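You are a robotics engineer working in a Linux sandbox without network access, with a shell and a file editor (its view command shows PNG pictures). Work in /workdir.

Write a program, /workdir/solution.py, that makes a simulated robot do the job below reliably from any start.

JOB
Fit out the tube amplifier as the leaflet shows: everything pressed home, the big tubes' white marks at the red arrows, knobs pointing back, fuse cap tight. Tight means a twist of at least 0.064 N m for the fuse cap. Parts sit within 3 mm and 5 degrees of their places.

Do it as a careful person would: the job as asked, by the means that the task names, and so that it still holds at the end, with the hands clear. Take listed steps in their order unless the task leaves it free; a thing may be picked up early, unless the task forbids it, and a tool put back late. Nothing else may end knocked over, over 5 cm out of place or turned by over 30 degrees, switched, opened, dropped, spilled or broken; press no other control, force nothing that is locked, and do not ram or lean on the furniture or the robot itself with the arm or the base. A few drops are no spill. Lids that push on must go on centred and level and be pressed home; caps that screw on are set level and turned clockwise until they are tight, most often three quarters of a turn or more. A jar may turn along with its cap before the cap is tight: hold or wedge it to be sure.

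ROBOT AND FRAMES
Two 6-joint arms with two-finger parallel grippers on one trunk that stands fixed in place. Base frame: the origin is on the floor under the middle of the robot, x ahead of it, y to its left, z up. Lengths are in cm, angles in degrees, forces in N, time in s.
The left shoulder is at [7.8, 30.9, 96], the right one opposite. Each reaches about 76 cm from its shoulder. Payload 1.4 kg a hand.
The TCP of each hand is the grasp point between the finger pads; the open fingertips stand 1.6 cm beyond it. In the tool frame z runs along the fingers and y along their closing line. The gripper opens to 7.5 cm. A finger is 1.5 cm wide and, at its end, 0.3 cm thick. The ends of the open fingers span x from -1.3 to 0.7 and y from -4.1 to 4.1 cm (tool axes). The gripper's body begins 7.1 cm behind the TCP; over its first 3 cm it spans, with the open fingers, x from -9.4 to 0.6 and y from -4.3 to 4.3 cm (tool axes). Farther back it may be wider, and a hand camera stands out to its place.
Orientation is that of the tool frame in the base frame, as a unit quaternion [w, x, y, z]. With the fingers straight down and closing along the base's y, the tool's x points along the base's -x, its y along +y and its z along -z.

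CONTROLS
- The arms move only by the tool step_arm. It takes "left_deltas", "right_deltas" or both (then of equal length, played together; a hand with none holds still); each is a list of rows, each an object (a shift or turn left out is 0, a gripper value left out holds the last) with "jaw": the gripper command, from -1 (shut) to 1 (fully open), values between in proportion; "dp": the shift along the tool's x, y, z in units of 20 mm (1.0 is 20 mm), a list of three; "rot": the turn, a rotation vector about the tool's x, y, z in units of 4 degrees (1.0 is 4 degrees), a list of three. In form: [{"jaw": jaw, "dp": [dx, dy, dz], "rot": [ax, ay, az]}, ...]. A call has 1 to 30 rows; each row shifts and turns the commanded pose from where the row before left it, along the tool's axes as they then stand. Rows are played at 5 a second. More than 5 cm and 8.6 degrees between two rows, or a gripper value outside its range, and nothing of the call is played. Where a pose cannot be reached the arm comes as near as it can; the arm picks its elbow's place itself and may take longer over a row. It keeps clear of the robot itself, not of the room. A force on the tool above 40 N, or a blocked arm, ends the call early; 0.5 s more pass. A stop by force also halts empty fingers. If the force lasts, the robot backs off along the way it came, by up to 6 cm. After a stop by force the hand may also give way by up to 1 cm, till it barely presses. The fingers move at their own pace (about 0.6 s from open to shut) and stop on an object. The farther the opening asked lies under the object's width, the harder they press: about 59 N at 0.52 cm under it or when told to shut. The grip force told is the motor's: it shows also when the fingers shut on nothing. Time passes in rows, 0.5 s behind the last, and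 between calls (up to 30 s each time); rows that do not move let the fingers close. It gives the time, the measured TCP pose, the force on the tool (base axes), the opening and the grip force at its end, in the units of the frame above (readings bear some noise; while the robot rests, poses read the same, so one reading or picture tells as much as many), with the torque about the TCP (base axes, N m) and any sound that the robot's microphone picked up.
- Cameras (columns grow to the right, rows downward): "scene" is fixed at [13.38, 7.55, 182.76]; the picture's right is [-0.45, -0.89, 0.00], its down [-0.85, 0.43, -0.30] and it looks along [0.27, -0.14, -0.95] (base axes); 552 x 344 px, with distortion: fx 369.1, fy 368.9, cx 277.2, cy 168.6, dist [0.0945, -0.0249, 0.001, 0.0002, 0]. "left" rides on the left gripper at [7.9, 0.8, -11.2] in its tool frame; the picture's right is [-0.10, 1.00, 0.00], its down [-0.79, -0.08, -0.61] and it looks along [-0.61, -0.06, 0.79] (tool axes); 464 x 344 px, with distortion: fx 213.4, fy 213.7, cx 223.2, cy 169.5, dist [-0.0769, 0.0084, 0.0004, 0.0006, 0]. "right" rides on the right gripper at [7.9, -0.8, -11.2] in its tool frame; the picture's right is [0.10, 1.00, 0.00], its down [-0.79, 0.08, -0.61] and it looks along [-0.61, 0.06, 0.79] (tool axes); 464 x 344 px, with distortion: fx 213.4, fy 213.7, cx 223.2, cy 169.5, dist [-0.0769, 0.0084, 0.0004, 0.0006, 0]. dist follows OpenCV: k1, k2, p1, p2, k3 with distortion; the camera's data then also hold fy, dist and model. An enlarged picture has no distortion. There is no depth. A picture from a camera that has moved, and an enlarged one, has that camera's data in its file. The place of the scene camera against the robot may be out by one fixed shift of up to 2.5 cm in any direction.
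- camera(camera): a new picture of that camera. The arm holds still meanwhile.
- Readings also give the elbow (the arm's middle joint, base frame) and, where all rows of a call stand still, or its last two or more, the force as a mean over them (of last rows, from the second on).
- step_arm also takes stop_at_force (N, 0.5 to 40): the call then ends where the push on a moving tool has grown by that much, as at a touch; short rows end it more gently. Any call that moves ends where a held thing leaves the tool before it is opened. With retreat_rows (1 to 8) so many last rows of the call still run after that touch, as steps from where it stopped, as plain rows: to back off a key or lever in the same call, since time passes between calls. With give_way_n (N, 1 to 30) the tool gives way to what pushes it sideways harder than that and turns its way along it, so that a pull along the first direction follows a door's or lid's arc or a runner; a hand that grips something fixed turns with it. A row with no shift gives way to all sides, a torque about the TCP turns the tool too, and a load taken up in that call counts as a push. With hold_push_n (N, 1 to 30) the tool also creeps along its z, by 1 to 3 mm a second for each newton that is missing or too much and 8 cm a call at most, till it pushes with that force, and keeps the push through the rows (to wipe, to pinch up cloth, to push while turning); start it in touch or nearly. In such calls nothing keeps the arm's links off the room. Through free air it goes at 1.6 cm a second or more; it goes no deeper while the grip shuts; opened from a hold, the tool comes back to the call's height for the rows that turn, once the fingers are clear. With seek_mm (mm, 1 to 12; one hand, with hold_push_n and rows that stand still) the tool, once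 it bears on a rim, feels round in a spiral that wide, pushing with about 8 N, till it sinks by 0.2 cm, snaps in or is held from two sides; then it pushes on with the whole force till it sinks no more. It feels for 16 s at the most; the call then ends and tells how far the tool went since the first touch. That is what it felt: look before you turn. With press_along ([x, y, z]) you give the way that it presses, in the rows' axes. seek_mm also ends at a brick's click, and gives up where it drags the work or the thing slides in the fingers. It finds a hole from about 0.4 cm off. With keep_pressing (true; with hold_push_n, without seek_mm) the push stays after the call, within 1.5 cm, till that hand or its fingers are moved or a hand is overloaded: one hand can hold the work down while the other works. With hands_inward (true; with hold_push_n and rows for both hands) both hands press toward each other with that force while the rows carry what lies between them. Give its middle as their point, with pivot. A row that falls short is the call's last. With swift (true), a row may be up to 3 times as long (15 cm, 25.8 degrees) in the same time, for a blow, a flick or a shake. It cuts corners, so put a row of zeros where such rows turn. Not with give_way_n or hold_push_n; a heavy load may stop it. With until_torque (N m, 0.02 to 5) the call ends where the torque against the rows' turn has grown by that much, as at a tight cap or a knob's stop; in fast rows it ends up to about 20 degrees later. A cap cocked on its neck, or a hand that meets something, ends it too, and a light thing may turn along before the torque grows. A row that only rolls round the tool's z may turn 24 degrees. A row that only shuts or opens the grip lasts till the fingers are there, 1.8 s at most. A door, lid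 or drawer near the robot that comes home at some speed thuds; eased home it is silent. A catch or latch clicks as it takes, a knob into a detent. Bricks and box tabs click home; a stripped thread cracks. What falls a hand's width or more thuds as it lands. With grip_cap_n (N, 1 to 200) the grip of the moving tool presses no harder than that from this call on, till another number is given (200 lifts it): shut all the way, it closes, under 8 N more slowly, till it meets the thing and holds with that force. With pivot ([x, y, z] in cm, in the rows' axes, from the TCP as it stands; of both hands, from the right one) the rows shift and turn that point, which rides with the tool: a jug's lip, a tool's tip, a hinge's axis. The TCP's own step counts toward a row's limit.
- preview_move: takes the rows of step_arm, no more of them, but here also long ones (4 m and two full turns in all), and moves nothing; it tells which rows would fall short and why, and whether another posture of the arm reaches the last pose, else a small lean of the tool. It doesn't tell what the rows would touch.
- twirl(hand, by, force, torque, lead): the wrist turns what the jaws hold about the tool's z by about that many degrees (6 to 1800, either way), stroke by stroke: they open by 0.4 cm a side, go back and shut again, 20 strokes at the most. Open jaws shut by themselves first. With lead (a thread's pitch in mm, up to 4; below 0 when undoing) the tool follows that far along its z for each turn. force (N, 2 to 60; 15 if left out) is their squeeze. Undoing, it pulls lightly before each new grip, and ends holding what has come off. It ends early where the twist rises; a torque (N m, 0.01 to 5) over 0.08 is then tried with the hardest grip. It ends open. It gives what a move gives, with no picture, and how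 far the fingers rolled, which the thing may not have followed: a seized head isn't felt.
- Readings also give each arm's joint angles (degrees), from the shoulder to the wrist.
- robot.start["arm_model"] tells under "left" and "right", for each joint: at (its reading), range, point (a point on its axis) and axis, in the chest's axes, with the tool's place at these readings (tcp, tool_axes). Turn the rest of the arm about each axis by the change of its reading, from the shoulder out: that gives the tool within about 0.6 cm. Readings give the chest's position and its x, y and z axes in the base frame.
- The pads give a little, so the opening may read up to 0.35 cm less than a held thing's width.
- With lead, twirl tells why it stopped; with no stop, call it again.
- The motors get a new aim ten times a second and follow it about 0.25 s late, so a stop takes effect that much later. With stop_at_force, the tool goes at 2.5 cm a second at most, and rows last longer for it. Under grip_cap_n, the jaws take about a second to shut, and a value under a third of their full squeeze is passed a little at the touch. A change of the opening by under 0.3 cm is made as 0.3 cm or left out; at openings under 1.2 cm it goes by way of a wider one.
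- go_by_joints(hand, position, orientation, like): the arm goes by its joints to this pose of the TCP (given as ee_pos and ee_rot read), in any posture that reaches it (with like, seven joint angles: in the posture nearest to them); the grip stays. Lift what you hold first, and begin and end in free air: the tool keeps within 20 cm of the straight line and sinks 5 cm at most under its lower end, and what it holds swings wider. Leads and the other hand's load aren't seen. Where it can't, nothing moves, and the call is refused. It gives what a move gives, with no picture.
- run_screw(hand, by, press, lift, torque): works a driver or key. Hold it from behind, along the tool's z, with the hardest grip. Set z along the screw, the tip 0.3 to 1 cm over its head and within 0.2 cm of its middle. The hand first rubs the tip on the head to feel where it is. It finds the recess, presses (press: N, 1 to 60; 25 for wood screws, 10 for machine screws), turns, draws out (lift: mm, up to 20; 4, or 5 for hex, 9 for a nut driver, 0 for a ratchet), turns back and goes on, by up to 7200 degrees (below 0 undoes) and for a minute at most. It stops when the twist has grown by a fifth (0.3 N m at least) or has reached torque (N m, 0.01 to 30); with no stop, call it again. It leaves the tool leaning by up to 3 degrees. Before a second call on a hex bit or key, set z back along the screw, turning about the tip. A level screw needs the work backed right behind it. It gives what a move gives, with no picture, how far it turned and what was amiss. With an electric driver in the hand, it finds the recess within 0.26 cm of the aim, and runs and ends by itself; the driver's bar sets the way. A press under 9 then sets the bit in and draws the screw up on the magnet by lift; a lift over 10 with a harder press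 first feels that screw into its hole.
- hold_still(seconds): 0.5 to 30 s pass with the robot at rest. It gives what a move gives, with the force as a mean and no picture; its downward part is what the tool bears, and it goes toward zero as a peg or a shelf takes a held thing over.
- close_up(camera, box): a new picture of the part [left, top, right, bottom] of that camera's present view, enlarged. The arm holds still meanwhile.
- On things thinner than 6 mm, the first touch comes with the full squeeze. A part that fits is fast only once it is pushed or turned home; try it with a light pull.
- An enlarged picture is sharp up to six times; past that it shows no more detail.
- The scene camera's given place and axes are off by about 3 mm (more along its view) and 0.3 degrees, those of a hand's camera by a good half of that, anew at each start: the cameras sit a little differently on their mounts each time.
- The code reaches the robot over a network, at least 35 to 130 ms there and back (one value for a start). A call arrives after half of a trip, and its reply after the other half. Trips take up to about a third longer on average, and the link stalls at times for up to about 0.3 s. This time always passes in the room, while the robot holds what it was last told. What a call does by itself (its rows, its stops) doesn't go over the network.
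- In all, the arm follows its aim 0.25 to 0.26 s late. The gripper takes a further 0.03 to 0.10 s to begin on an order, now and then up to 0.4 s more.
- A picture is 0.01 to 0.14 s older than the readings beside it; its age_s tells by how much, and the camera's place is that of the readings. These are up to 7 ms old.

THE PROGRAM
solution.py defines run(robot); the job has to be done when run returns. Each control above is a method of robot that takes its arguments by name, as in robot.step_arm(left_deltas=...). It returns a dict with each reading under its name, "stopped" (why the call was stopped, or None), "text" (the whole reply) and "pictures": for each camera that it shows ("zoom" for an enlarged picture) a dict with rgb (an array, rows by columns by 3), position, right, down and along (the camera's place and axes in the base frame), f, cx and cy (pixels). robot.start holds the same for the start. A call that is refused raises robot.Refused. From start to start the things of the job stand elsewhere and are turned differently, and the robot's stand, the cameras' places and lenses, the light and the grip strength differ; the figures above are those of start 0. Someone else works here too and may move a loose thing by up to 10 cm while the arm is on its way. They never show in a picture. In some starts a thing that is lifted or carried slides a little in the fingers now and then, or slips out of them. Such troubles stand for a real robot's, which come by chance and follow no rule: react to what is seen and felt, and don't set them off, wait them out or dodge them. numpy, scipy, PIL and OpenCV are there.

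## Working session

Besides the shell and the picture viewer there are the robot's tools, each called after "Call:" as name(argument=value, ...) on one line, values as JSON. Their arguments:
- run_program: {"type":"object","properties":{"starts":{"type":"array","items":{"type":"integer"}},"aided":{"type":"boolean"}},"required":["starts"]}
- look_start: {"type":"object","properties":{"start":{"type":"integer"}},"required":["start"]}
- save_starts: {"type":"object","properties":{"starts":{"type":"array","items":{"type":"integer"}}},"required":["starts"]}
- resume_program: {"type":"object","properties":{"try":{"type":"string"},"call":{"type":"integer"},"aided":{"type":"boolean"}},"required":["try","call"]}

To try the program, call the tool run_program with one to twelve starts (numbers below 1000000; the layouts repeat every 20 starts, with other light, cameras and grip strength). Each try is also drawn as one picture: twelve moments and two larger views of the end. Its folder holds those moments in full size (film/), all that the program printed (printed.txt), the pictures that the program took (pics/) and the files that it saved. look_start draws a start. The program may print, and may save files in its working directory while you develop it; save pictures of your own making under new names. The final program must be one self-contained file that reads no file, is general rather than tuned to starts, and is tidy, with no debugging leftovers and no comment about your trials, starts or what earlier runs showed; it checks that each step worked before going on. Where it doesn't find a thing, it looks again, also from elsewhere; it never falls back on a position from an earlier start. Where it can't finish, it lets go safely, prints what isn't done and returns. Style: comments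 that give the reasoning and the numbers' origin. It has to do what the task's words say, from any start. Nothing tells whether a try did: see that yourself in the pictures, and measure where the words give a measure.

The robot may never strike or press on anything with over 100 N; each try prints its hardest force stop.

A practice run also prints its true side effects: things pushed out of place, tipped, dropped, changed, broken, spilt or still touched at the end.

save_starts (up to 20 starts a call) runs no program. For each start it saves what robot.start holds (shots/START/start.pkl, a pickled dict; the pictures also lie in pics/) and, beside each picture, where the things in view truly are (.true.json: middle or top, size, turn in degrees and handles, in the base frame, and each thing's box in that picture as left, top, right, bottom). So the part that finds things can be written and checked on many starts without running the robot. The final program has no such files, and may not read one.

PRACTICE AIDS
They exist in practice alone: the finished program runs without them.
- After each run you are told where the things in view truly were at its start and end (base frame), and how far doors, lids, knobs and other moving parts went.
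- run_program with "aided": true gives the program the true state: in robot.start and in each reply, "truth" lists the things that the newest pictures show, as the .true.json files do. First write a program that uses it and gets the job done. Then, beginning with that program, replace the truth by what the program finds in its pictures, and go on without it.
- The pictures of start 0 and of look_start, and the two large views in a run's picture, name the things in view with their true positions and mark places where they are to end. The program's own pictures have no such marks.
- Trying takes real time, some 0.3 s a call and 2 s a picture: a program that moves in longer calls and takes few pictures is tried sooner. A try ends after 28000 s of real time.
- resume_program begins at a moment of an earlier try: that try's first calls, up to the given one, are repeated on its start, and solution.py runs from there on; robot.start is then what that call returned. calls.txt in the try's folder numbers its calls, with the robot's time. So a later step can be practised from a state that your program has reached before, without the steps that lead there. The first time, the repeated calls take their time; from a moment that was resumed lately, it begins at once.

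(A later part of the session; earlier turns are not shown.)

```bash
cd /workdir && cat src/e_parts.py src/f_plan.py
```

```text
# ------------------------------------------------------------------ the parts
# Every part is round. Its frame has the origin at its foot, z up its axis and x toward its white mark.

@dataclass(eq=False)
class Kind:
    """One kind of part. Shapes and colours were measured in enlarged pictures, the fits by touch."""
    name: str
    length: float
    radius: float
    rims: list              # radius, height, radius of the core that hides the rim's far side, weight
    walls: list             # radius, height from, to, weight
    probe: tuple            # radius and height of a ring of plain colour
    tint: tuple             # that colour over the mat's, as red/green, blue/green and green
    stand: str = None       # which stand has holes for it
    lift: float = 0.0       # how high that stand holds its foot
    mark: np.ndarray = None     # the white mark's corners, anticlockwise as seen


def big_tube(name, length, tint, stand):
    return Kind(name, length, 1.65,
                rims=[(1.634, 1.41, 9, 2), (1.65, 3.33, 9, 1), (1.49, 3.585, 9, 0.5), (0.795, 4.215, 9, 1),
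                      (1.275, 4.185, 0.9, 1), (1.275, length - 1.775, 9, 1)],
                walls=[(1.63, 1.6, 3.2, 2), (0.803, 4.4, length - 3.2, 0.7)], probe=(1.64, 2.3), tint=tint, stand=stand, lift=0.18,
                mark=np.array([(1.645, -0.33, 1.6), (1.645, 0.33, 1.6), (1.645, 0.33, 3.25), (1.645, -0.33, 3.25)]))


OUTPUT = big_tube("output tube", 10.2, (1.53, 0.54, 0.66), "output")
RECTIFIER = big_tube("rectifier tube", 8.0, (2.02, 0.39, 0.7), "rectifier")
DRIVER = Kind("driver tube", 5.4, 1.0,
              rims=[(0.54, 1.54, 9, 1), (0.86, 1.48, 0.62, 1), (0.84, 4.3, 9, 1), (0.97, 4.55, 9, 0.6), (0.68, 5.2, 9, 1)],
              walls=[(0.547, 1.7, 3.6, 1)], probe=(0.55, 2.2), tint=(1.35, 0.74, 0.6), stand="driver", lift=0.5)
SHIELD = Kind("shield", 6.0, 1.29, rims=[(1.286, 6.0, 0, 1), (0.581, 6.0, 0, 1), (1.282, 0.0, 9, 0.7)],
              walls=[(1.284, 0.3, 5.8, 0.3)], probe=(0.93, 6.0), tint=(1.35, 0.67, 2.07))
FUSE = Kind("fuse", 3.2, 0.32, rims=[(0.316, 3.17, 0, 1), (0.315, 2.57, 9, 1), (0.315, 0.63, 9, 1), (0.315, 0.02, 9, 1)],
            walls=[(0.317, 0.05, 0.6, 1), (0.29, 0.75, 2.5, 1), (0.317, 2.65, 3.1, 1)], probe=(0.3, 2.9), tint=(1.46, 0.59, 1.33),
            stand="fuse")
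CAP = Kind("fuse cap", 2.4, 1.05, rims=[(1.021, 0.0, 9, 1), (0.933, 2.4, 0, 0.7)], walls=[(1.023, 0.1, 2.2, 1)],
           probe=(1.02, 1.2), tint=(4.1, 0.88, 0.28))
KNOB = Kind("knob", 2.0, 1.25, rims=[(1.24, 0.0, 9, 2), (1.246, 0.31, 1.1, 1), (0.925, 2.02, 0, 0.5)],
            walls=[(1.243, 0.03, 0.28, 2), (1.031, 0.5, 1.8, 0.5)], probe=(1.03, 1.1), tint=(1.2, 0.84, 0.41),
            mark=np.array([(0.12, -0.136, 2.04), (0.95, -0.136, 2.04), (0.95, 0.136, 2.04), (0.12, 0.136, 2.04)]))


class View:
    """What the camera can see from one place: its pose in the kit's frame, and what stands in its way."""

    def __init__(self, camera, posts, covered=None):
        self.camera, self.posts, self.covered = camera, posts, covered
        self.eye, self.inward = camera[:3, 3], inverse(camera)

    def sees(self, points):
        seen = apply(self.inward, points)
        clear = (seen[:, 2] > 3) & ~hidden(self.eye, points, self.posts)
        return clear if self.covered is None else clear & ~self.covered(seen)

    def colours(self, shot, points):
        """The colours at these points; NaN where one isn't in sight."""
        pixels = shot.pixels(apply(self.inward, points))
        return np.where((self.sees(points) & shot.holds(pixels))[:, None], shot.sample(pixels), np.nan)


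def part_edges(kind, eye, pitch=0.2, marked=False):
    """The edges that a part shows to an eye (given in the part's frame)."""
    distance = max(np.hypot(*eye[:2]), 2.0)
    pieces = []
    for radius, z, core, weight in kind.rims:
        rim = circle((0, 0, z), radius, int(max(2 * np.pi * radius / pitch, 10)), weight=weight)
        core = 9 if eye[2] < z + 1 else core
        pieces.append(rim[(rim.points[:, 0] > radius ** 2 / distance) | (np.abs(rim.points[:, 1]) > core)])
    for radius, low, high, weight in kind.walls:
        x = radius ** 2 / distance
        pieces += [line((x, y, low), (x, y, high), pitch, weight=weight) for y in np.sqrt(radius ** 2 - x * x) * np.array([-1, 1])]
    edges = joined(pieces).placed(pose(turn([0, 0, np.arctan2(eye[1], eye[0])])))
    if marked and kind.mark is not None:
        sides = [line(a, b, 0.1, look=DARKER, weight=2) for a, b in zip(kind.mark, np.roll(kind.mark, -1, 0))]
        edges = joined([edges] + [side[faces(kind, side.points, eye, 70)] for side in sides if len(side) > 7])
    return edges


def faces(kind, points, eye, degrees):
    """Which points on or by a mark face the eye: on a knob's top at all, on a tube's side to within so many degrees."""
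    sight = unit(eye - points)
    if kind is KNOB:
        return sight[:, 2] > 0.06
    return (unit(points[:, :2]) * unit(sight[:, :2])).sum(1) > np.cos(np.radians(degrees))


def part_model(kind, part, view, marked=False):
    """The model for fit_edges whose six parameters move the part (given in the kit's frame)."""
    def model(x, chosen):
        T = moved(part, x)
        if chosen is None:
            chosen = part_edges(kind, apply(inverse(T), view.eye), 0.12 if kind is FUSE else 0.2, marked)
            chosen = chosen[view.sees(apply(T, chosen.points))]
        return chosen.placed(view.inward @ T), chosen
    return model


def in_sight(kind, part, view):
    """The share of a part's edges that nothing hides."""
    edges = part_edges(kind, apply(inverse(part), view.eye), 0.5)
    return np.average(view.sees(apply(part, edges.points)), weights=edges.weight)


def support(xy):
    """The height of what a part would stand on at these places: the mat, or the table 0.9 cm below it."""
    return np.where(within(xy, MAT, 0), MAT_Z + 0.1, MAT_Z - 0.8)


def part_scores(shot, view, kinds, places):
    """For each kind and place (x, y), from 0 to 1: how well the picture shows such a part standing there."""
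    smooth = cv2.GaussianBlur(shot.rgb, (0, 0), max(1.0, shot.f[0] / 330))
    smooth /= 25 + cv2.blur(smooth.mean(2), (7, 7))[..., None]
    gx, gy = (cv2.Sobel(smooth, -1, *order) * max(1.0, shot.f[0] / 330) / 8 for order in ((1, 0), (0, 1)))
    tensor = np.dstack([(a * b).mean(2) for a, b in ((gx, gx), (gx, gy), (gy, gy))])
    eye, scores = view.eye, []
    toward = unit(np.c_[eye[:2] - places, np.zeros(len(places))])
    axes = np.stack([toward, np.cross(UP, toward), np.broadcast_to(UP, toward.shape)], 1) @ view.camera[:3, :3]
    for kind in kinds:
        feet = np.c_[places, support(places) + kind.lift]
        edges = part_edges(kind, np.array([np.linalg.norm(eye[:2] - places.mean(0)) + 2, 0, eye[2] - MAT_Z]), 0.45)
        edges = edges[edges.points[:, 2] > (1.3 if kind is FUSE else -1)]       # the fuse's foot is in its block
        seen = np.float32(apply(view.inward, feet)[:, None] + edges.points @ axes)
        at = np.float32(shot.pixels(seen))
        tx, ty = np.moveaxis(unit(shot.pixels(seen + 0.02 * np.float32(edges.along @ axes)) - at), 2, 0)
        xx, xy, yy = np.moveaxis(cv2.remap(tensor, at, None, cv2.INTER_LINEAR), 2, 0)
        across = np.sqrt(np.maximum(xx * ty * ty - 2 * xy * tx * ty + yy * tx * tx, 0))
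        along = np.sqrt(np.maximum(xx + yy - across ** 2, 0))
        weight = edges.weight * (shot.holds(at) & ~view.covered(seen.reshape(-1, 3)).reshape(at.shape[:2]))
        fit = np.clip((across - 1.5 * along) / 0.025, 0, 1)
        scores.append((fit * weight).sum(1) / np.maximum(weight.sum(1), 0.8 * edges.weight.sum()))
    return np.array(scores)


def mat_colour(shot, view):
    """The mat's colour in this light, which serves as the white balance."""
    grid = np.stack(np.meshgrid(np.arange(MAT[0] + 0.6, MAT[1]), np.arange(MAT[2] + 0.6, MAT[3]), [MAT_Z]), -1).reshape(-1, 3)
    colours = view.colours(shot, grid[~within(grid, CHASSIS, 1)])
    return np.nanmedian(colours, 0) + 4 if np.isfinite(colours).any() else np.array([58.0, 64.0, 76.0])


def off_colour(kind, part, shot, view, mat):
    """How far a part's colour is from its kind's, in units of what light and shade do to it."""
    angle = np.arctan2(*(view.eye - part[:3, 3])[1::-1]) + np.radians(np.linspace(-65, 65, 14))
    ring = np.stack([kind.probe[0] * np.cos(angle), kind.probe[0] * np.sin(angle), kind.probe[1] + 0 * angle], 1)
    colours = view.colours(shot, part[:3, 3] + ring)
    if np.isfinite(colours[:, 0]).sum() < 5:
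        return 2.0
    red, green, blue = (np.nanmedian(colours, 0) + 4) / mat
    return np.linalg.norm(np.log(np.array([red / green, blue / green, green]) / kind.tint) / [0.13, 0.15, 0.4])


def candidates(shot, view, kinds):
    """(score, kind, pose) wherever the picture may show one of these kinds standing beside the chassis."""
    xs, ys = np.arange(MAT[0] - 10, MAT[1] + 5, 0.2), np.arange(MAT[2] - 10, MAT[3] + 10, 0.2)
    places = np.stack(np.meshgrid(xs, ys, indexing="ij"), -1)
    seen = apply(view.inward, np.dstack([places, np.full(places.shape[:2], MAT_Z + 2)]))
    near = shot.holds(shot.pixels(seen), -10) & (seen[..., 2] > 6) & (seen[..., 2] < 42) & ~within(places, CHASSIS, 0.8)
    if not near.any():
        return []
    found = []
    for kind, scores in zip(kinds, part_scores(shot, view, kinds, places[near])):
        grid = np.zeros(near.shape, np.float32)
        grid[near] = scores
        peaks = (grid > 0.42) & (grid == cv2.dilate(grid, np.ones((9, 9))))
        found += [(score, kind, pose(None, (*xy, support(xy) + kind.lift))) for score, xy in zip(grid[peaks], places[peaks])]
    return found


def find_mark(kind, part, shot, view):
    """The turn (degrees) that brings a part's mark to where the picture shows a white bar on dark, or None."""
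    a, b, _, d = kind.mark
    along, across = sorted([b - a, d - a], key=np.linalg.norm, reverse=True)
    bar = kind.mark.mean(0) + np.outer(np.linspace(-0.3, 0.3, 5), along)
    if kind is KNOB:
        flanks = [bar + side * across for side in (-1.1, 1.1)]
    else:
        flanks = [bar @ turn_z(side) for side in (-21, 21)]
    patch = np.vstack([bar - 0.2 * across, bar + 0.2 * across, *flanks])
    turns = np.arange(-180, 180, 2)
    poses = [part @ pose(turn_z(degrees)) for degrees in turns]
    white = view.colours(shot, np.vstack([apply(T, patch) for T in poses])).min(1).reshape(len(turns), 4, -1) + 10
    for shown, T in zip(white, poses):      # close to a tube's outline, the far flank is mixed with what lies behind
        eye = apply(inverse(T), view.eye)
        shown[~np.r_[faces(kind, patch[:10], eye, 77), faces(kind, patch[10:], eye, 68)].reshape(4, -1)] = np.nan
    flank = (np.maximum if kind is KNOB else np.fmax)(white[:, 2], white[:, 3])
    contrast = np.nan_to_num(np.log(white[:, :2].min(1) / flank))
    contrast = np.sort(contrast, 1)[:, 1:].mean(1)
    best = turns[contrast.argmax()]
    if contrast.max() < (0.35 if kind is KNOB else 0.65):       # glints on a tube reach 0.45, its mark mostly 1.2
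        return None
    near = (np.abs(wrap(turns - best)) < 20) & (contrast > contrast.max() / 2)
    return best + wrap(turns[near] - best).mean()


# ------------------------------------------------------------------ room for the hand

@lru_cache
def hand_points(opening):
    """Points over the fingers, the gripper's body, the wrist and the camera, in the tool frame."""
    points = []
    for z in np.arange(1.6, -7.2, -0.55):
        back = np.interp(-z, [-1.6, 0, 2.8, 3.9, 4.6], [-0.4, -1.8, -4.6, -6.6, -9.3])
        thickness = np.interp(-z, [-1.6, 0, 3, 7.1], [0.35, 0.75, 1.8, 3.2])
        points += [(x, side * (opening / 2 + y), z) for x in np.linspace(back, 0.7, int(2 - back)) for y in (0, thickness)
                   for side in (-1, 1)]

    def block(x, y, z):
        grid = np.stack(np.meshgrid(*(np.linspace(a, b, int((b - a) / 1.1) + 2) for a, b in (x, y, z))), -1).reshape(-1, 3)
        return grid[((grid == grid.min(0)) | (grid == grid.max(0))).any(1)]

    return np.vstack([points, block((-9.4, 0.7), (-4.4, 4.4), (-10.1, -7.1)), block((-8.5, 0.0), (-3.6, 3.6), (-24, -10.1)),
                      block((6.8, 10.0), (-2.4, 2.4), (-13.8, -10.6)), block((0.0, 7.0), (-1.5, 1.5), (-15.0, -12.5))])


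def clearance(points, posts):
    """The least distance from these points (kit's frame) to the mat, the kit's boxes and the posts."""
    least = points[:, 2].min() - MAT_Z
    for box in BOXES + [LEAFLET]:
        out = np.maximum(np.array(box[0::2]) - points, points - np.array(box[1::2]))
        least = min(least, (np.linalg.norm(np.maximum(out, 0), axis=1) + np.minimum(out.max(1), 0)).min())
    for x, y, radius, z0, z1 in FIXED_POSTS + posts:
        out = np.stack([np.hypot(points[:, 0] - x, points[:, 1] - y) - radius, points[:, 2] - z1], 1)
        least = min(least, (np.linalg.norm(np.maximum(out, 0), axis=1) + np.minimum(out.max(1), 0)).min())
    return least


def lifted(T, height):
    return pose(T[:3, :3], T[:3, 3] + height * UP)


def ease(arm, tool):
    """How freely the arm stands at a pose: degrees to the nearest joint limit (stretched counts as one), or -1."""
    q = arm.calibration.motors(tool, np.zeros(6), arm.chain.rest)
    return -1.0 if q is None else arm.chain.room(q)


def route(arm, goal, posts, load=()):
    """Poses that take the hand, with the points of its load, up, across and down to goal; None if there are none."""
    start = arm.tool()
    body = np.vstack([hand_points(arm.opening), np.reshape(load, (-1, 3))])
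    ends = min(2.0, clearance(apply(start, body), posts), clearance(apply(goal, body), posts))

    def raised(T, height):
        """A pose over T; where the arm is too short for that, the fingers point farther forward."""
        for lean in (0, 7, 14, 21):
            via = lifted(T, max(0, height - T[2, 3])) @ pose(turn([0, -np.radians(lean), 0]))
            if ease(arm, via) > 12:
                return via
        return T

    def free(a, b):
        qa, qb = (arm.calibration.motors(T, np.zeros(6), arm.chain.rest) for T in (a, b))
        count = int(np.linalg.norm(a[:3, 3] - b[:3, 3]) / 1.5 + np.degrees(np.abs(qa - qb).max()) / 8) + 2
        return min(clearance(apply(arm.calibration.tool(qa + (qb - qa) * t, np.zeros(6)), body), posts)
                   for t in np.linspace(0, 1, count))

    heights = sorted(((a, b) for a in range(0, 25, 4) for b in range(0, 25, 4)), key=sum)
    tried, best = set(), (-np.inf, None)
    for a, b in heights:
        key = (max(a, start[2, 3]), max(b, goal[2, 3]))
        if key in tried:
            continue
        tried.add(key)
        over_start, over_goal = raised(start, a), raised(goal, b)
        room = free(over_start, over_goal)
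        if room > best[0] and min(free(start, over_start), free(over_goal, goal)) > ends - 0.4:
            best = room, [via for via, end in ((over_start, start), (over_goal, goal)) if via[2, 3] > end[2, 3]] + [goal]
            if room > 2.5:
                break
    return best[1] if best[0] > 0.8 else None
```

```bash
cd /workdir && sed -n 1,360p src/g_job.py
```

```text
# ------------------------------------------------------------------ knowing where the parts are

STANDING = spreads(0.3, 0.15, 1.0, 8)       # how widely a standing part is looked for


class Part:
    """One part, with its pose in the kit's frame and that pose's covariance."""

    def __init__(self, kind, T):
        self.kind, self.pose = kind, T
        self.covariance = spreads(0.3, 0.06, 0.5, 6)
        self.marked = False         # whether the pose's x is known to point to the mark
        self.place = None           # the socket, holder or shaft that it has been put on
        self.fast = False           # whether it has snapped home there, or is screwed tight

    def post(self):
        x, y, z = self.pose[:3, 3]
        return x, y, self.kind.radius, z, z + self.kind.length

    def yaw(self):
        return yaw_of(self.pose)


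def hull(kind, T, low=0.0, high=None, margin=0.0):
    """Points round a part's outside, from one height to another."""
    high = kind.length if high is None else high
    angle = np.arange(8) * np.pi / 4
    ring = (kind.radius + margin) * np.stack([np.cos(angle), np.sin(angle), 0 * angle], 1)
    return apply(T, np.vstack([ring + z * UP for z in np.linspace(low - margin, high + margin, int(high - low) + 2)]))


@dataclass
class Sighting:
    pose: np.ndarray
    covariance: np.ndarray
    marked: bool            # whether the mark was read
    fit: Fit                # how well the part's edges, the mark's apart, agree with the pictures


def measure(kind, guess, shots, view, search, marks):
    """Looks for a part round a guess, as widely as the covariance search says, and for its mark if asked to.

    Gives a Sighting, or None if it isn't there.
    """
    zero, model = np.zeros(6), part_model(kind, guess, view)
    near = fit_edges(shots, model, zero, zero, np.linalg.inv(search), (10, 5, 3))
    far = locate_edges(shots, model, zero, search, 45)
    fit = far if far.beats(near) else near
    if fit.share < 0.55 or fit.hits < 18:
        return None
    found, sight, information = moved(guess, fit.x), unit(guess[:3, 3] - view.eye), fit.information
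    degrees = find_mark(kind, found, shots[-1], view) if marks and kind.mark is not None else None
    if degrees is not None:
        found = found @ pose(turn_z(degrees))
        marked = fit_edges(shots, part_model(kind, found, view, True), zero, zero, np.linalg.inv(search), (8, 5, 3))
        found, information = moved(found, marked.x), marked.information
    # The parts are not quite round, which misleads the distance that their size gives: by 1.2 mm, the thin fuse's by 3.5.
    covariance = np.linalg.inv(information) + spreads(0.025, 0.025, 0.6, 0.6)
    covariance[:3, :3] += (0.35 if kind is FUSE else 0.12) ** 2 * np.outer(sight, sight)
    return Sighting(found, covariance, degrees is not None, fit)


def slid_pose(kind, guess, tool, shot, view):
    """The pose that best fits a held part, which may have slid from the guess between the pads and swung about them.

    A part's rims look alike, so one search would settle on the wrong one: each starts from another height.
    """
    x, y, z = tool[:3, :3].T
    search = spreads(0.06, 0.06, 1, 1)
    search[:3, :3] += 0.3 ** 2 * (np.outer(x, x) + np.outer(z, z))
    swing = np.radians(7) * np.r_[np.cross(y, (guess - tool)[:3, 3]), y]
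    search += np.outer(swing, swing)
    starts = [lifted(guess, -drop) for drop in np.arange(-0.6, min(2.6, kind.length / 2), 0.6)]
    fits = [(locate_edges([shot], part_model(kind, T, view), np.zeros(6), search, 45), T) for T in starts]
    fit, T = max(fits, key=lambda entry: entry[0].hits)
    return moved(T, fit.x)


def blend(T, covariance, found, noise):
    """A pose and its covariance after a measurement, and how many spreads that lay from what was expected."""
    step, precision = gap(found, T), np.linalg.inv(covariance + noise)
    gain = covariance @ precision
    return moved(T, gain @ step), covariance - gain @ covariance, np.sqrt(step @ precision @ step)


class Hold:
    """A part in a hand, with its pose in the tool frame."""

    def __init__(self, arm, part, tilt, end):
        self.arm, self.part, self.origin = arm, part, part.pose
        self.tilt, self.end = tilt, end         # the hand's tilt, and the yaw that the part is to end with
        self.slid = False
        self.inside = self.expected = self.taken = inverse(arm.tool()) @ part.pose
        # Closing shifts the part along the closing line and stands it parallel to the pads.
        self.covariance = np.diag(np.r_[0.05, 0.25, 0.05, np.radians([1.5, 1.0, 1.5])] ** 2)

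    def pose(self):
        return self.arm.tool() @ self.inside

    def foot(self):
        return self.pose()[:3, 3]

    def tool(self, xy, z, lean=(0, 0, 0)):
        """The tool's pose that stands the part with its foot here, upright or leaning by a rotation vector."""
        return pose(turn(lean) @ turn_z(self.end), (*xy, z)) @ inverse(self.inside)

    def update(self, found, noise):
        """Views from the same hand share their errors, so only the newest is blended with what the grasp told."""
        tool = self.arm.tool()
        inward = np.kron(np.eye(2), tool[:3, :3].T)
        found, noise = inverse(tool) @ found, inward @ noise @ inward.T
        self.inside, _, surprise = blend(self.expected, self.covariance, found, noise)
        if surprise > 4.5:
            self.expected, self.covariance, _ = blend(self.expected, 100 * self.covariance, found, noise)
            self.inside, self.slid = self.expected, True


# ------------------------------------------------------------------ the job

@dataclass
class Fitting:
    """How one kind is held and put in; heights were found by touch, in the kit's frame."""
    grip: float             # the TCP's height over the foot
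    back: float             # how far the TCP stays short of the axis, where only the fingertips reach the part
    width: float            # what the gripper reads on it
    rim: float              # the foot's height where it meets its place
    home: float             # and where it is home
    yaw: float = None       # where its mark has to point
    short: float = 0.0      # how far over home it is let go, where the fingertips can't follow it all the way


FITTINGS = {OUTPUT: Fitting(4.56, 0.0, 3.0, 1.45, 0.1, 180.0), RECTIFIER: Fitting(4.56, 0.0, 3.0, 1.45, 0.1, 180.0),
            DRIVER: Fitting(3.56, 0.0, 1.94, 0.9, 0.2), SHIELD: Fitting(4.26, 0.0, 2.44, 5.3, 0.0),
            FUSE: Fitting(3.61, 0.4, 0.48, 2.22, 0.0, short=0.45), CAP: Fitting(2.35, 0.3, 1.96, 2.2, 1.45),
            KNOB: Fitting(2.45, 0.4, 2.0, 1.3, 0.27, 0.0)}
# The leaflet's steps. Within each, the places farthest from the working hand come first.
STEPS = ([(OUTPUT, xy) for xy in OUTPUT_SOCKETS] + [(RECTIFIER, RECTIFIER_SOCKET)] + [(DRIVER, xy) for xy in DRIVER_SOCKETS]
         + [(SHIELD, xy) for xy in DRIVER_SOCKETS] + [(FUSE, FUSE_HOLDER), (CAP, FUSE_HOLDER)] + [(KNOB, xy) for xy in SHAFTS])
# Where the left hand looks over its end of the mat from: place, yaw, tilt. The right hand mirrors these.
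LOOKOUTS = [((-13, 20, 15), 0, 10), ((-13, 27, 11), 0, 5), ((-10, 16, 11), 50, 5), ((-9, 33, 11), -55, 5)]
HEADROOM = 2.6      # under a carried part until it has been looked at: 0.6 for the arm's error, the rest for a slide


def grasp(part, yaw, tilt):
    fitting = FITTINGS[part.kind]
    return pose(hand_rotation(yaw, tilt), part.pose[:3, 3] + fitting.grip * UP - fitting.back * turn_z(yaw)[:, 0])


def hover_height(kind):
    """How far over the grasp the fingertips are clear of the part's top."""
    return max(4.0, kind.length - FITTINGS[kind].grip + 2.4)


class Job:
    def __init__(self, robot):
        self.robot, self.parts, self.hold, self.faults = robot, [], None, []
        self.arms, self.working = [Arm(robot, side) for side in ("left", "right")], None

    def find_kit(self):
        """By the scene camera; by each hand's own where an arm hides the kit from it, or it stands too far off."""
        shot = Shot(self.robot.start["pictures"]["scene"])
        camera = find_kit(shot, 0.3)
        for arm in self.arms:
            if camera is None:
                arm.find_kit()
                self.park(arm)
            else:       # the scene camera's place is up to 2.5 cm out
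                arm.calibration.place(shot.told @ inverse(camera), 1.2, 0.6, 0.3)

    def posts(self, but=None):
        held = self.hold and self.hold.part
        return [part.post() for part in self.parts if part is not but and part is not held]

    def loose(self, kind):
        return [part for part in self.parts if part.kind is kind and part.place is None]

    def missing(self):
        kinds = [kind for kind, _ in STEPS]
        return [kind for kind in FITTINGS if sum(part.kind is kind for part in self.parts) < kinds.count(kind)]

    # -- getting about

    def go(self, arm, tool, opening=None):
        if self.working not in (None, arm):
            self.park(self.working)
        self.working = arm
        way = route(arm, tool, self.posts(), hull(self.hold.part.kind, self.hold.inside) if self.hold else ())
        if way is None:
            raise Trouble("there is no free way")
        arm.travel(way, opening=opening)

    def park(self, arm):
        """Takes a hand back in front of its shoulder, well over the table."""
        self.go(arm, inverse(arm.calibration.kit) @ arm.mirrored((27, 42, 99), 0, 0))
        self.working = None

    # -- looking

    def look(self, arm):
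        """Checks the arm's calibration against the kit; gives the pictures, or None if the kit wasn't made out."""
        shots = [arm.picture(), arm.picture(MIDDLE)]
        posts = self.posts()
        if self.hold:
            x, y, z = self.hold.foot()
            posts.append((x, y, self.hold.part.kind.radius, z, z + self.hold.part.kind.length))
        landmarks = []
        if self.hold and self.hold.part.kind is SHIELD:     # the hand is too high to see much of the kit but its tubes
            for part in self.parts:
                if part.fast:
                    T = pose(None, (*part.place, FITTINGS[part.kind].home))
                    view = View(arm.camera(), [post for post in posts if post != part.post()], arm.covered)
                    edges = part_edges(part.kind, apply(inverse(T), view.eye), 0.3).placed(T)
                    landmarks.append(edges[view.sees(edges.points)])
        return shots if arm.locate(shots, posts, landmarks) else None

    def close_ups(self, arm, kind, T):
        """The whole part, and for a long one its lower end too, where the mark and the sharpest edges are."""
        heights = (kind.length, 3.6) if kind.length > 7 else (kind.length,)
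        return [arm.close_up(hull(kind, T, 0, height, 0.35)) for height in heights]

    def inspect(self, arm, part):
        """Measures a standing part anew; False if it isn't where it was."""
        view = View(arm.camera(), self.posts(part), arm.covered)
        # Glare bends a knob's bar by up to 5 degrees in views flatter than 37 degrees.
        marks = part.kind is not KNOB or unit(part.pose[:3, 3] - view.eye)[2] < -0.6
        seen = measure(part.kind, part.pose, self.close_ups(arm, part.kind, part.pose), view, STANDING, marks)
        if seen is None:
            return False
        if seen.marked and not part.marked:
            part.pose, part.marked = part.pose @ pose(turn_z(yaw_of(seen.pose) - part.yaw())), True
        T, covariance, surprise = blend(part.pose, part.covariance + spreads(0.03, 0.02, 0.1, 0.1), seen.pose, seen.covariance)
        if surprise > 4.5:      # it has been nudged or turned
            T, covariance, _ = blend(part.pose, spreads(1.0, 0.08, 0.7, 40 if seen.marked else 1), seen.pose, seen.covariance)
        part.pose, part.covariance = T, covariance
        return True

    def bar(self, arm, knob):
        """Where a knob's bar points as seen from between the fingers, or NaN; good only to compare like views."""
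        view = View(arm.camera(), self.posts(knob), arm.covered)
        seen = measure(KNOB, knob.pose, self.close_ups(arm, KNOB, knob.pose), view, STANDING, True)
        return yaw_of(seen.pose) if seen and seen.marked else np.nan

    def recheck(self, arm, shots, parts):
        """Measures those of the parts that are in good view, and forgets any that is gone."""
        for part in parts:
            view = View(arm.camera(), self.posts(part), arm.covered)
            in_picture = shots[0].holds(shots[0].pixels(apply(view.inward, hull(part.kind, part.pose)))).all()
            near = np.linalg.norm(part.pose[:3, 3] - view.eye) < 38
            if in_picture and near and in_sight(part.kind, part.pose, view) > 0.65 and not self.inspect(arm, part):
                self.parts.remove(part)

    def search(self, arm, shots):
        """Finds parts that aren't known yet, in the view from where the arm stands."""
        view = View(arm.camera(), self.posts(), arm.covered)
        mat, ranked = mat_colour(shots[0], view), []
        precision = np.linalg.inv(spreads(0.15, 0.1, 0.7, 4))
        for shot in shots[1:] + [arm.picture(box) for box in CORNERS]:
            for score, kind, T in candidates(shot, view, self.missing()):
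                # Tubes and fuse can hardly stand anywhere but in their stands.
                score += 0.0 if kind.stand is None else 0.25 if within(T[:2, 3], STANDS[kind.stand], -0.5) else -0.25
                score -= 0.1 * off_colour(kind, T, shot, view, mat)
                if score > 0.35 and in_sight(kind, T, view) > 0.55:
                    fit = fit_edges([shot], part_model(kind, T, view), np.zeros(6), np.zeros(6), precision, (5, 3))
                    if fit.hits >= 18:
                        ranked.append((score + fit.share, Part(kind, pose(None, T[:3, 3] + fit.x[:3] * [1, 1, 0]))))
        # True parts reach 1.4 to 1.9; look-alikes stay under 1.3 unless they lie on a true part.
        for merit, part in sorted(ranked, key=lambda entry: -entry[0]):
            apart = all(np.linalg.norm((part.pose - other.pose)[:2, 3]) > part.kind.radius + other.kind.radius for other in self.parts)
            if (merit > 1.38 and part.kind in self.missing() and apart
                    and in_sight(part.kind, part.pose, View(view.camera, self.posts(), arm.covered)) > 0.5 and self.inspect(arm, part)):
                self.parts.append(part)

    def survey_from(self, arm, lookout):
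        self.go(arm, arm.mirrored(*lookout), FULL_OPENING)
        shots = self.look(arm)
        if shots is None:
            return
        self.recheck(arm, shots, [part for part in self.parts if part.place is None])
        if self.missing():
            self.search(arm, shots)

    def survey(self):
        """Looks over both ends of the mat, from more sides while a part is missing."""
        arms = self.arms[::-1] if self.working in (None, self.arms[1]) else self.arms
        for lookouts in (LOOKOUTS[:2], LOOKOUTS[2:]):
            for arm in arms:
                for lookout in lookouts:
                    self.survey_from(arm, lookout)
                if not self.missing():
                    return
            arms = arms[::-1]

    def watch(self):
        """Checks the arm's calibration and how the part lies in the fingers."""
        hold, arm, kind = self.hold, self.hold.arm, self.hold.part.kind
        shots = self.look(arm) or [arm.picture(MIDDLE)]
        view, guesses = View(arm.camera(), self.posts()), [hold.pose()]
        other = slid_pose(kind, arm.tool() @ hold.taken, arm.tool(), shots[-1], view)
        if np.linalg.norm(np.cross((other - hold.pose())[:3, 3], unit(hold.foot() - view.eye))) > 0.25:
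            guesses.append(other)
        best = None
        for guess in guesses:
            seen = measure(kind, guess, self.close_ups(arm, kind, guess), view, spreads(0.3, 0.3, 3, 6), kind is not KNOB)
            if seen and (best is None or seen.fit.beats(best.fit)):
                best = seen
        if best:
            hold.update(best.pose, best.covariance)

    # -- planning

    def stance(self, arm, tool, up, opening, posts):
        """How good a pose is for the hand to come down to from up cm above: room round it and ease of the joints."""
        facing, place = (arm.calibration.kit @ tool)[:2, 2:].T
        if unit(facing) @ unit(place - arm.chain.points[0, :2]) < -0.3:      # the fingers would point back at the shoulder
            return -np.inf
        room = clearance(apply(tool, hand_points(opening)), posts)
        if room < 0.35:
            return -np.inf
        degrees = ease(arm, tool)
        degrees = min(degrees, ease(arm, lifted(tool, up))) if degrees > 14 else degrees
        return min(room, 1.3) + min(degrees, 50) / 100 if degrees > 14 else -np.inf

    def plans(self, arm, part, place):
        """(merit, yaw, tilt, the part's yaw at its place) for the ways to take a part there with this arm."""
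        kind, fitting = part.kind, FITTINGS[part.kind]
        posts, up = self.posts(part), hover_height(kind)
        inside = [post for post in posts if np.hypot(post[0] - place[0], post[1] - place[1]) > 0.5]
        for tilt in (25, 30, 35, 40, 45, 50):
            for yaw in range(-180, 180, 10):
                tool = grasp(part, yaw, tilt)
                taking = self.stance(arm, tool, up, fitting.width + 1.3, posts)
                if taking == -np.inf:
                    continue
                sight = in_sight(kind, part.pose, View(lifted(tool, up) @ arm.calibration.camera_mount(), posts))
                for end in part.yaw() + np.array([0, -20, 20, -45, 45, -90, 90]) if fitting.yaw is None else [fitting.yaw]:
                    seated = pose(turn_z(end - part.yaw()), (*place, fitting.home + fitting.short))
                    there = seated @ pose(None, -part.pose[:3, 3]) @ tool
                    putting = self.stance(arm, there, fitting.rim + HEADROOM - fitting.home, fitting.width + 0.7, inside)
                    if putting > -np.inf:
                        cost = abs(tilt - 35) / 100 + abs(wrap(end - part.yaw())) / 60 * (fitting.yaw is None)
                        yield min(taking, putting) + 0.2 * max(taking, putting) + min(sight, 0.75) - cost, yaw, tilt, end
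                        if end == part.yaw():
                            break

    def nearest_arms(self, part):
        return sorted(self.arms, key=lambda arm: np.linalg.norm((arm.calibration.kit @ part.pose)[:3, 3] - arm.chain.points[0]))

    def choose(self, parts, place):
        """The arm, part and way of holding that suit a place best, or None."""
        for rank in (0, 1):
            options = []
            for part in parts:
                if part.marked or part.kind.mark is None:
                    arm = self.nearest_arms(part)[rank]
                    options += [(merit, arm, part, *way) for merit, *way in self.plans(arm, part, place)]
            if options:
                return max(options, key=lambda option: option[0])[1:]
        return None
```

```bash
cd /workdir && sed -n 361,700p src/g_job.py
```

```text
    def sweep(self, arm, part, tilts, most):
        """(first yaw, last yaw, tilt) of the widest clockwise turn, up to most degrees, that the hand can give a part."""
        posts = [post for post in self.posts(part) if np.hypot(*(post[:2] - part.pose[:2, 3])) > 0.5]
        spans = []
        for tilt in tilts:
            merits = []
            for yaw in range(-180, 180, 10):
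                merit = self.stance(arm, grasp(part, yaw, tilt), hover_height(part.kind), FITTINGS[part.kind].width + 1.4, posts)
                merits = (merits + [merit])[-most // 10 - 1:] if merit > 0.7 else []
                if len(merits) > 1:
                    spans.append((len(merits) + min(merits) / 2, yaw, yaw - 10 * (len(merits) - 1), tilt))
        if not spans:
            raise Trouble(f"there is no room to turn the {part.kind.name}")
        return max(spans)[1:]

    # -- handling

    def take(self, arm, part, yaw, tilt, end):
        """Closes the fingers on a standing part, after a last look at it and its neighbours."""
        fitting, known = FITTINGS[part.kind], len(self.parts)
        self.go(arm, lifted(grasp(part, yaw, tilt), hover_height(part.kind)), fitting.width + 1.3)
        shots = self.look(arm)
        if not self.inspect(arm, part) and part.place is None:
            self.parts.remove(part)
        elif shots:
            self.recheck(arm, shots, [other for other in self.parts if other is not part and other.place is None
                                      and np.linalg.norm((other.pose - part.pose)[:2, 3]) < 9])
        if len(self.parts) < known or clearance(apply(grasp(part, yaw, tilt), hand_points(arm.opening)), self.posts(part)) < 0.1:
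            raise Trouble("a part isn't where it was")
        arm.glide(grasp(part, yaw, tilt))
        arm.settle(grasp(part, yaw, tilt), rows=8)
        self.look(arm)
        self.inspect(arm, part)
        for _ in range(3):
            if np.linalg.norm(gap(grasp(part, yaw, tilt), arm.tool())[:3]) < 0.15:
                break
            arm.settle(grasp(part, yaw, tilt), rows=10)
        # A knob rolls if one finger meets it first. Over the light chassis reflections hide its bar, so this is the
        # last chance to see that; a tube's mark stays in sight.
        bar = self.bar(arm, part) if part.kind is KNOB and part.place is None else np.nan
        arm.grip(0)
        rolled = np.isfinite(bar) and abs(wrap(self.bar(arm, part) - bar)) > 2.2
        if rolled or abs(arm.opening - fitting.width) > 0.3:
            part.covariance = spreads(0.3, 0.06, 0.5, 6)
            arm.grip(fitting.width + 1.3)
            arm.rise(hover_height(part.kind))
            raise Trouble(f"the fingers didn't close squarely on the {part.kind.name}")
        arm.holding, arm.sounds = arm.opening, ""
        self.hold = Hold(arm, part, tilt, end)

    def enter(self, place, rim):
        """Sets the held part into a hole: lands it, and where it stays on the rim, tries where the hole is likeliest."""
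        hold, arm, place = self.hold, self.hold.arm, np.array(place)
        self.go(arm, hold.tool(place, rim + HEADROOM))
        self.watch()
        # Pictures place the part to 0.6 mm across the line of sight and 1 mm along it; the chamfers take 1.2 mm.
        grid = np.stack(np.meshgrid(*[np.linspace(-0.6, 0.6, 41)] * 2, indexing="ij"), -1)
        sight = unit(place - arm.camera()[:2, 3])
        distance = np.hypot(grid @ sight / 0.1, grid @ [-sight[1], sight[0]] / 0.06)
        belief, bias = (1 + distance ** 2 / 4) ** -2.5, np.zeros(2)
        for _ in range(12):
            aim = grid.reshape(-1, 2)[cv2.GaussianBlur(belief, (0, 0), 2.5).argmax()] - bias
            arm.glide(hold.tool(place + aim, rim + 0.6), 0.5)
            arm.settle(hold.tool(place + aim, rim + 0.6))
            self.watch()
            arm.land(hold.tool(place + aim, rim), hold.inside[:3, 3])
            landed = hold.foot()[:2] - place
            if hold.foot()[2] > rim - 0.35:     # a light push lets the chamfer lead it in
                arm.aim(arm.commanded_angles() + arm.strain(-4 * UP, hold.inside[:3, 3]), 2)
            sunk = hold.foot()[2] < rim - 0.35
            if sunk and np.linalg.norm(hold.foot()[:2] - place) < 0.5:
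                return
            arm.relax()
            if sunk or np.linalg.norm(landed - aim) > 0.6:
                raise Trouble(f"the {hold.part.kind.name} has come down beside its place")
            belief *= 1 - 0.85 * np.exp(-(np.linalg.norm(grid - landed, axis=2) / 0.12) ** 4)
            bias += 0.4 * (landed - aim - bias)
        raise Trouble(f"the {hold.part.kind.name} won't go in")

    def hook_on(self, place, rim):
        """Sets the cap on its neck, which has no chamfer and less play than the arm's error.

        The cap goes over the fuse leaning, its far side low. It is eased away until the fuse stops it, and drawn
        back under a light shake: the low side of its bore then catches behind the neck and centres on it.
        """
        hold, arm, place = self.hold, self.hold.arm, np.array(place)
        over = FUSE.length + 0.5
        self.go(arm, hold.tool(place, over + 1.2))
        self.watch()
        away = turn_z(arm.facing())[:, 0]
        across = np.cross(UP, away)
        for aside in (0, 0, 0.08, -0.08, 0, 0.15, -0.15):
            arm.glide(hold.tool(place, over), 0.5)
            arm.settle(hold.tool(place, over), rows=8)
            self.watch()
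            aim = place + (0.05 * away + aside * across)[:2]
            arm.send(arm.line(hold.tool(aim, rim - 0.1, np.radians(12) * across), 0.3))
            if hold.foot()[2] < rim + 0.5:      # else it stands on the fuse
                pushes = np.interp(range(13), [0, 3, 9], [1.5, 1.5, -3.5])
                arm.send(arm.shake([arm.q + arm.strain(push * away - 4 * UP, hold.inside[:3, 3]) for push in pushes], [0.8] * 12 + [0]))
                arm.relax()
            if hold.foot()[2] < rim - 0.1:      # level again, and a push to be sure: the neck goes in by 4.5 mm
                arm.send(arm.line(hold.tool(place, rim - 0.45), 0.3, 2))
                arm.send(arm.shake([arm.q + arm.strain(-4 * UP, hold.inside[:3, 3])] * 7, [0.6] * 6 + [0]))
                on = hold.foot()[2] < rim - 0.27
                arm.relax()
                if on:
                    return
            arm.send(arm.line(lifted(arm.tool(), 1.0), 0.3))
            if hold.foot()[2] < rim + 0.1 and arm.force[2] < -4:        # the thread holds it already
                arm.relax()
                return
        raise Trouble("the fuse cap won't go on")

    def screw(self):
        """Turns the cap clockwise, stroke by stroke, until it is tight; it takes three turns of 1 mm each.

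        The fingers are the torque limiter: they slip at 0.0053 N m for each newton of grip, so 40 N give 0.2 N m,
        three times what is asked. A cap that still runs reads 0.06 N m at most, all of it the joints' friction;
        a reading over 0.125 at the end of a stroke therefore shows the 0.064 N m. Two in a row are waited for.
        """
        hold, arm, part = self.hold, self.hold.arm, self.hold.part
        width, turned, tight = FITTINGS[CAP].width, 0, 0
        part.pose, part.covariance = pose(None, (*part.place, FITTINGS[CAP].home + 0.3)), spreads(0.3, 0.3, 2, 4)
        first, last, tilt = self.sweep(arm, part, [hold.tilt], 120)
        arm.grip(width + 1.4)
        self.hold = None

        def swing(to):
            start = arm.facing()
            arm.move(arm.follow(lambda t: grasp(part, start + (to - start) * t, tilt), int(abs(to - start) / 5.3) + 3))

        while tight < 2 and turned < 1800:
            swing(first)
            self.look(arm)
            arm.settle(grasp(part, first, tilt), rows=6)
            arm.grip(0, 40 if turned < 1400 else None)
            if abs(arm.opening - width) > 0.3:
                break
            part.pose = pose(None, (*part.place, max(FITTINGS[CAP].home, part.pose[2, 3] - 0.1 * (first - last) / 360)))
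            swing(last)
            turned, tight = turned + first - last, tight + 1 if arm.moment[2] > 0.125 else 0
            arm.grip(width + 1.4)
        part.fast = tight == 2
        arm.grip(width + 1.4)
        arm.rise(hover_height(CAP))

    def lower(self):
        """Lets the part down into its place as far as it goes without force. One that binds is shaken free, since
        under a hard push it would come loose all at once and strike home."""
        hold, arm, fitting = self.hold, self.hold.arm, FITTINGS[self.hold.part.kind]
        for _ in range(4):
            arm.send(arm.line(hold.tool(hold.foot()[:2], fitting.home + fitting.short), 0.5))
            if hold.foot()[2] < fitting.home + fitting.short + 1.2:
                return
            arm.relax()
            arm.send(arm.shake([arm.q + arm.strain(-3 * UP, hold.inside[:3, 3])] * 9, [1.0] * 8 + [0]))
            arm.relax()

    def press(self):
        """Presses until the part snaps home. The fits take up to 25 N; beyond 30 N the part slides in the fingers."""
        hold, arm = self.hold, self.hold.arm
        rest = arm.commanded_angles()
        for force in (10, 18):
            if "snap" in arm.sounds or arm.aim(rest + arm.strain(-force * UP, hold.inside[:3, 3])):
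                break
            # These pushes bend the arm by 0.6 cm at most; if it gives farther, the part isn't in its place.
            miss = hold.foot() - (*hold.part.place, FITTINGS[hold.part.kind].home)
            if "snap" not in arm.sounds and max(np.linalg.norm(miss[:2]), -miss[2]) > 1.3:
                hold.part.place = None
                raise Trouble(f"the {hold.part.kind.name} has missed its place")
        if "snap" not in arm.sounds:
            arm.bear_down((20, 26, 30, 30))
        for each in self.arms:
            each.calibration.nudged()

    def release(self):
        """Takes the load off, opens the fingers a little and lifts them off the part."""
        hold, arm, part = self.hold, self.hold.arm, self.hold.part
        arm.relax()
        part.fast = part.fast or "snap" in arm.sounds
        part.pose, part.covariance, self.hold = hold.pose(), spreads(0.3, 0.3, 2, 4), None
        if part.place:
            z = FITTINGS[part.kind].home if part.fast or part.kind is FUSE else part.pose[2, 3]
            part.pose = pose(turn_z(part.yaw()), (*part.place, z))
        arm.grip(FITTINGS[part.kind].width + 0.8)
        arm.rise(hover_height(part.kind))

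    def set_down(self):
        """Stands the held part where it was taken from."""
        hold, arm, stand = self.hold, self.hold.arm, STANDS.get(self.hold.part.kind.stand)
        *xy, z = hold.origin[:3, 3]
        if stand and within(np.array(xy), stand, 0):
            self.enter(xy, stand[5])
        else:
            self.go(arm, hold.tool(xy, z + HEADROOM))
            self.watch()
        arm.send(arm.line(hold.tool(xy, z - 0.1), 0.3))
        self.release()

    def turn_round(self, part):
        """Turns a part where it stands, when its mark can't be seen or the hand couldn't bring it to point right."""
        arm = self.nearest_arms(part)[0]
        first, last, tilt = self.sweep(arm, part, (25, 35, 45), 90)
        if part.marked and wrap(FITTINGS[part.kind].yaw - part.yaw()) > 0:
            first, last = last, first
        self.take(arm, part, first, tilt, part.yaw() + last - first)
        self.set_down()
        self.look(arm)
        self.inspect(arm, part)

    def examine(self, arm, part):
        """Measures a part on its place; from higher up and from the sides too, until it and a knob's bar are made out."""
        others = [lifted(grasp(part, yaw, tilt), up) for yaw, tilt, up in ((arm.facing(), 40, 7), (-35, 30, 6), (35, 30, 6))]
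        seen, part.marked = False, part.kind is not KNOB and part.marked
        for tool in [None] + others:
            if tool is not None:
                if self.stance(arm, tool, 0, arm.opening, self.posts()) < 1:
                    continue
                self.go(arm, tool)
            self.look(arm)
            seen |= self.inspect(arm, part)
            if seen and (part.marked or part.kind is not KNOB):
                return
        if not seen and not part.fast:
            self.parts.remove(part)
            raise Trouble(f"the {part.kind.name} isn't in its place")

    def aim_knob(self):
        """For a knob that has slid in the fingers. It locks as it snaps home, so it is let go on its shaft first,
        looked at from above and taken again, until it points right."""
        arm, part, yaw, tilt = self.hold.arm, self.hold.part, self.hold.arm.facing(), self.hold.tilt
        for _ in range(3):
            arm.glide(self.hold.tool(part.place, min(self.hold.foot()[2], FITTINGS[KNOB].home + 0.45)))
            self.release()
            self.examine(arm, part)
            right = abs(part.yaw() - FITTINGS[KNOB].yaw) < 2.5
            self.take(arm, part, yaw, tilt, FITTINGS[KNOB].yaw)
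            if right or part.fast:
                return

    def check(self, arm, part):
        """Whether a part that has been let go sits as it should; 3 mm and 5 degrees are allowed."""
        fitting = FITTINGS[part.kind]
        self.examine(arm, part)
        if not (part.fast or part.kind is FUSE) or part.pose[2, 3] > fitting.home + 0.27:
            part.fast = False
            if part.pose[2, 3] > fitting.rim - 0.2:     # it only stands on the rim, and has to be set in anew
                part.place = None
            raise Trouble(f"the {part.kind.name} isn't home")
        if fitting.yaw is not None and abs(wrap(part.yaw() - fitting.yaw)) > 4.7:
            self.faults.append(f"the {part.kind.name} at {part.place} points {abs(wrap(part.yaw() - fitting.yaw)):.0f} degrees off")

    def fit(self, kind, place):
        """One step of the leaflet, from wherever an earlier attempt at it has left off."""
        if self.hold is None:
            if self.missing():
                self.survey()
            parts = [part for part in self.parts if part.kind is kind and part.place == place] or self.loose(kind)
            choice = self.choose(parts, place)
            if choice is None:
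                if parts and kind.mark is not None and parts[0].place is None:
                    self.turn_round(parts[0])
                raise Trouble(f"no {kind.name} could be taken to its place")
            self.take(*choice)
        arm, part = self.hold.arm, self.hold.part
        if part.place is None:
            arm.rise(3.5, 0.6)
            (self.hook_on if kind is CAP else self.enter)(place, FITTINGS[kind].rim)
            part.place = place
        if kind is CAP:
            self.screw()
        else:
            if kind is KNOB and self.hold.slid:
                self.aim_knob()
            if kind in (OUTPUT, RECTIFIER):     # the shaking may have rolled it by some degrees, and once home it is locked
                arm.relax()
                self.watch()
            self.lower()
            if kind is not FUSE and not part.fast:      # the fuse just stands in its holder
                self.press()
            self.release()
        self.check(arm, part)

    def recover(self):
        """Takes the load off the working hand and lifts it clear. A part that has slipped out must be found again."""
        arm, hold = self.working, self.hold
        if arm is None:
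            return
        arm.relax()
        if hold and not arm.holding:
            self.parts.remove(hold.part)
            self.hold = None
        elif hold and hold.part.place:
            return self.release()
        elif not hold and arm.opening < FULL_OPENING / 2:
            arm.grip(arm.opening + 0.8)
        arm.rise(2)

    def attempt(self, action, *arguments, times=6):
        """Gives None once the action has worked, else what was last in its way."""
        for _ in range(times):
            try:
                return action(*arguments)
            except (Trouble, self.robot.Refused) as error:
                trouble = error
            with suppress(Trouble, self.robot.Refused):
                self.recover()
        return trouble

    def finish(self):
        if self.hold:
            self.hold.end = self.hold.part.yaw()
            self.set_down()
        if self.working:
            self.park(self.working)


def run(robot):
    job = Job(robot)
    try:
        job.find_kit()
    except (Trouble, robot.Refused) as trouble:
        print(f"Nothing is done: {trouble}.")
        return
    for index, (kind, place) in enumerate(STEPS):
        trouble = job.attempt(job.fit, kind, place)
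        if trouble:
            print(f"Stopped: {trouble}. Not fitted: {', '.join(kind.name for kind, _ in STEPS[index:])}.")
            break
    else:
        print("; ".join(["All parts are home and the fuse cap is tight"] + job.faults) + ".")
    trouble = job.attempt(job.finish, times=3)
    if trouble:
        print(f"The hands are not clear: {trouble}.")
```

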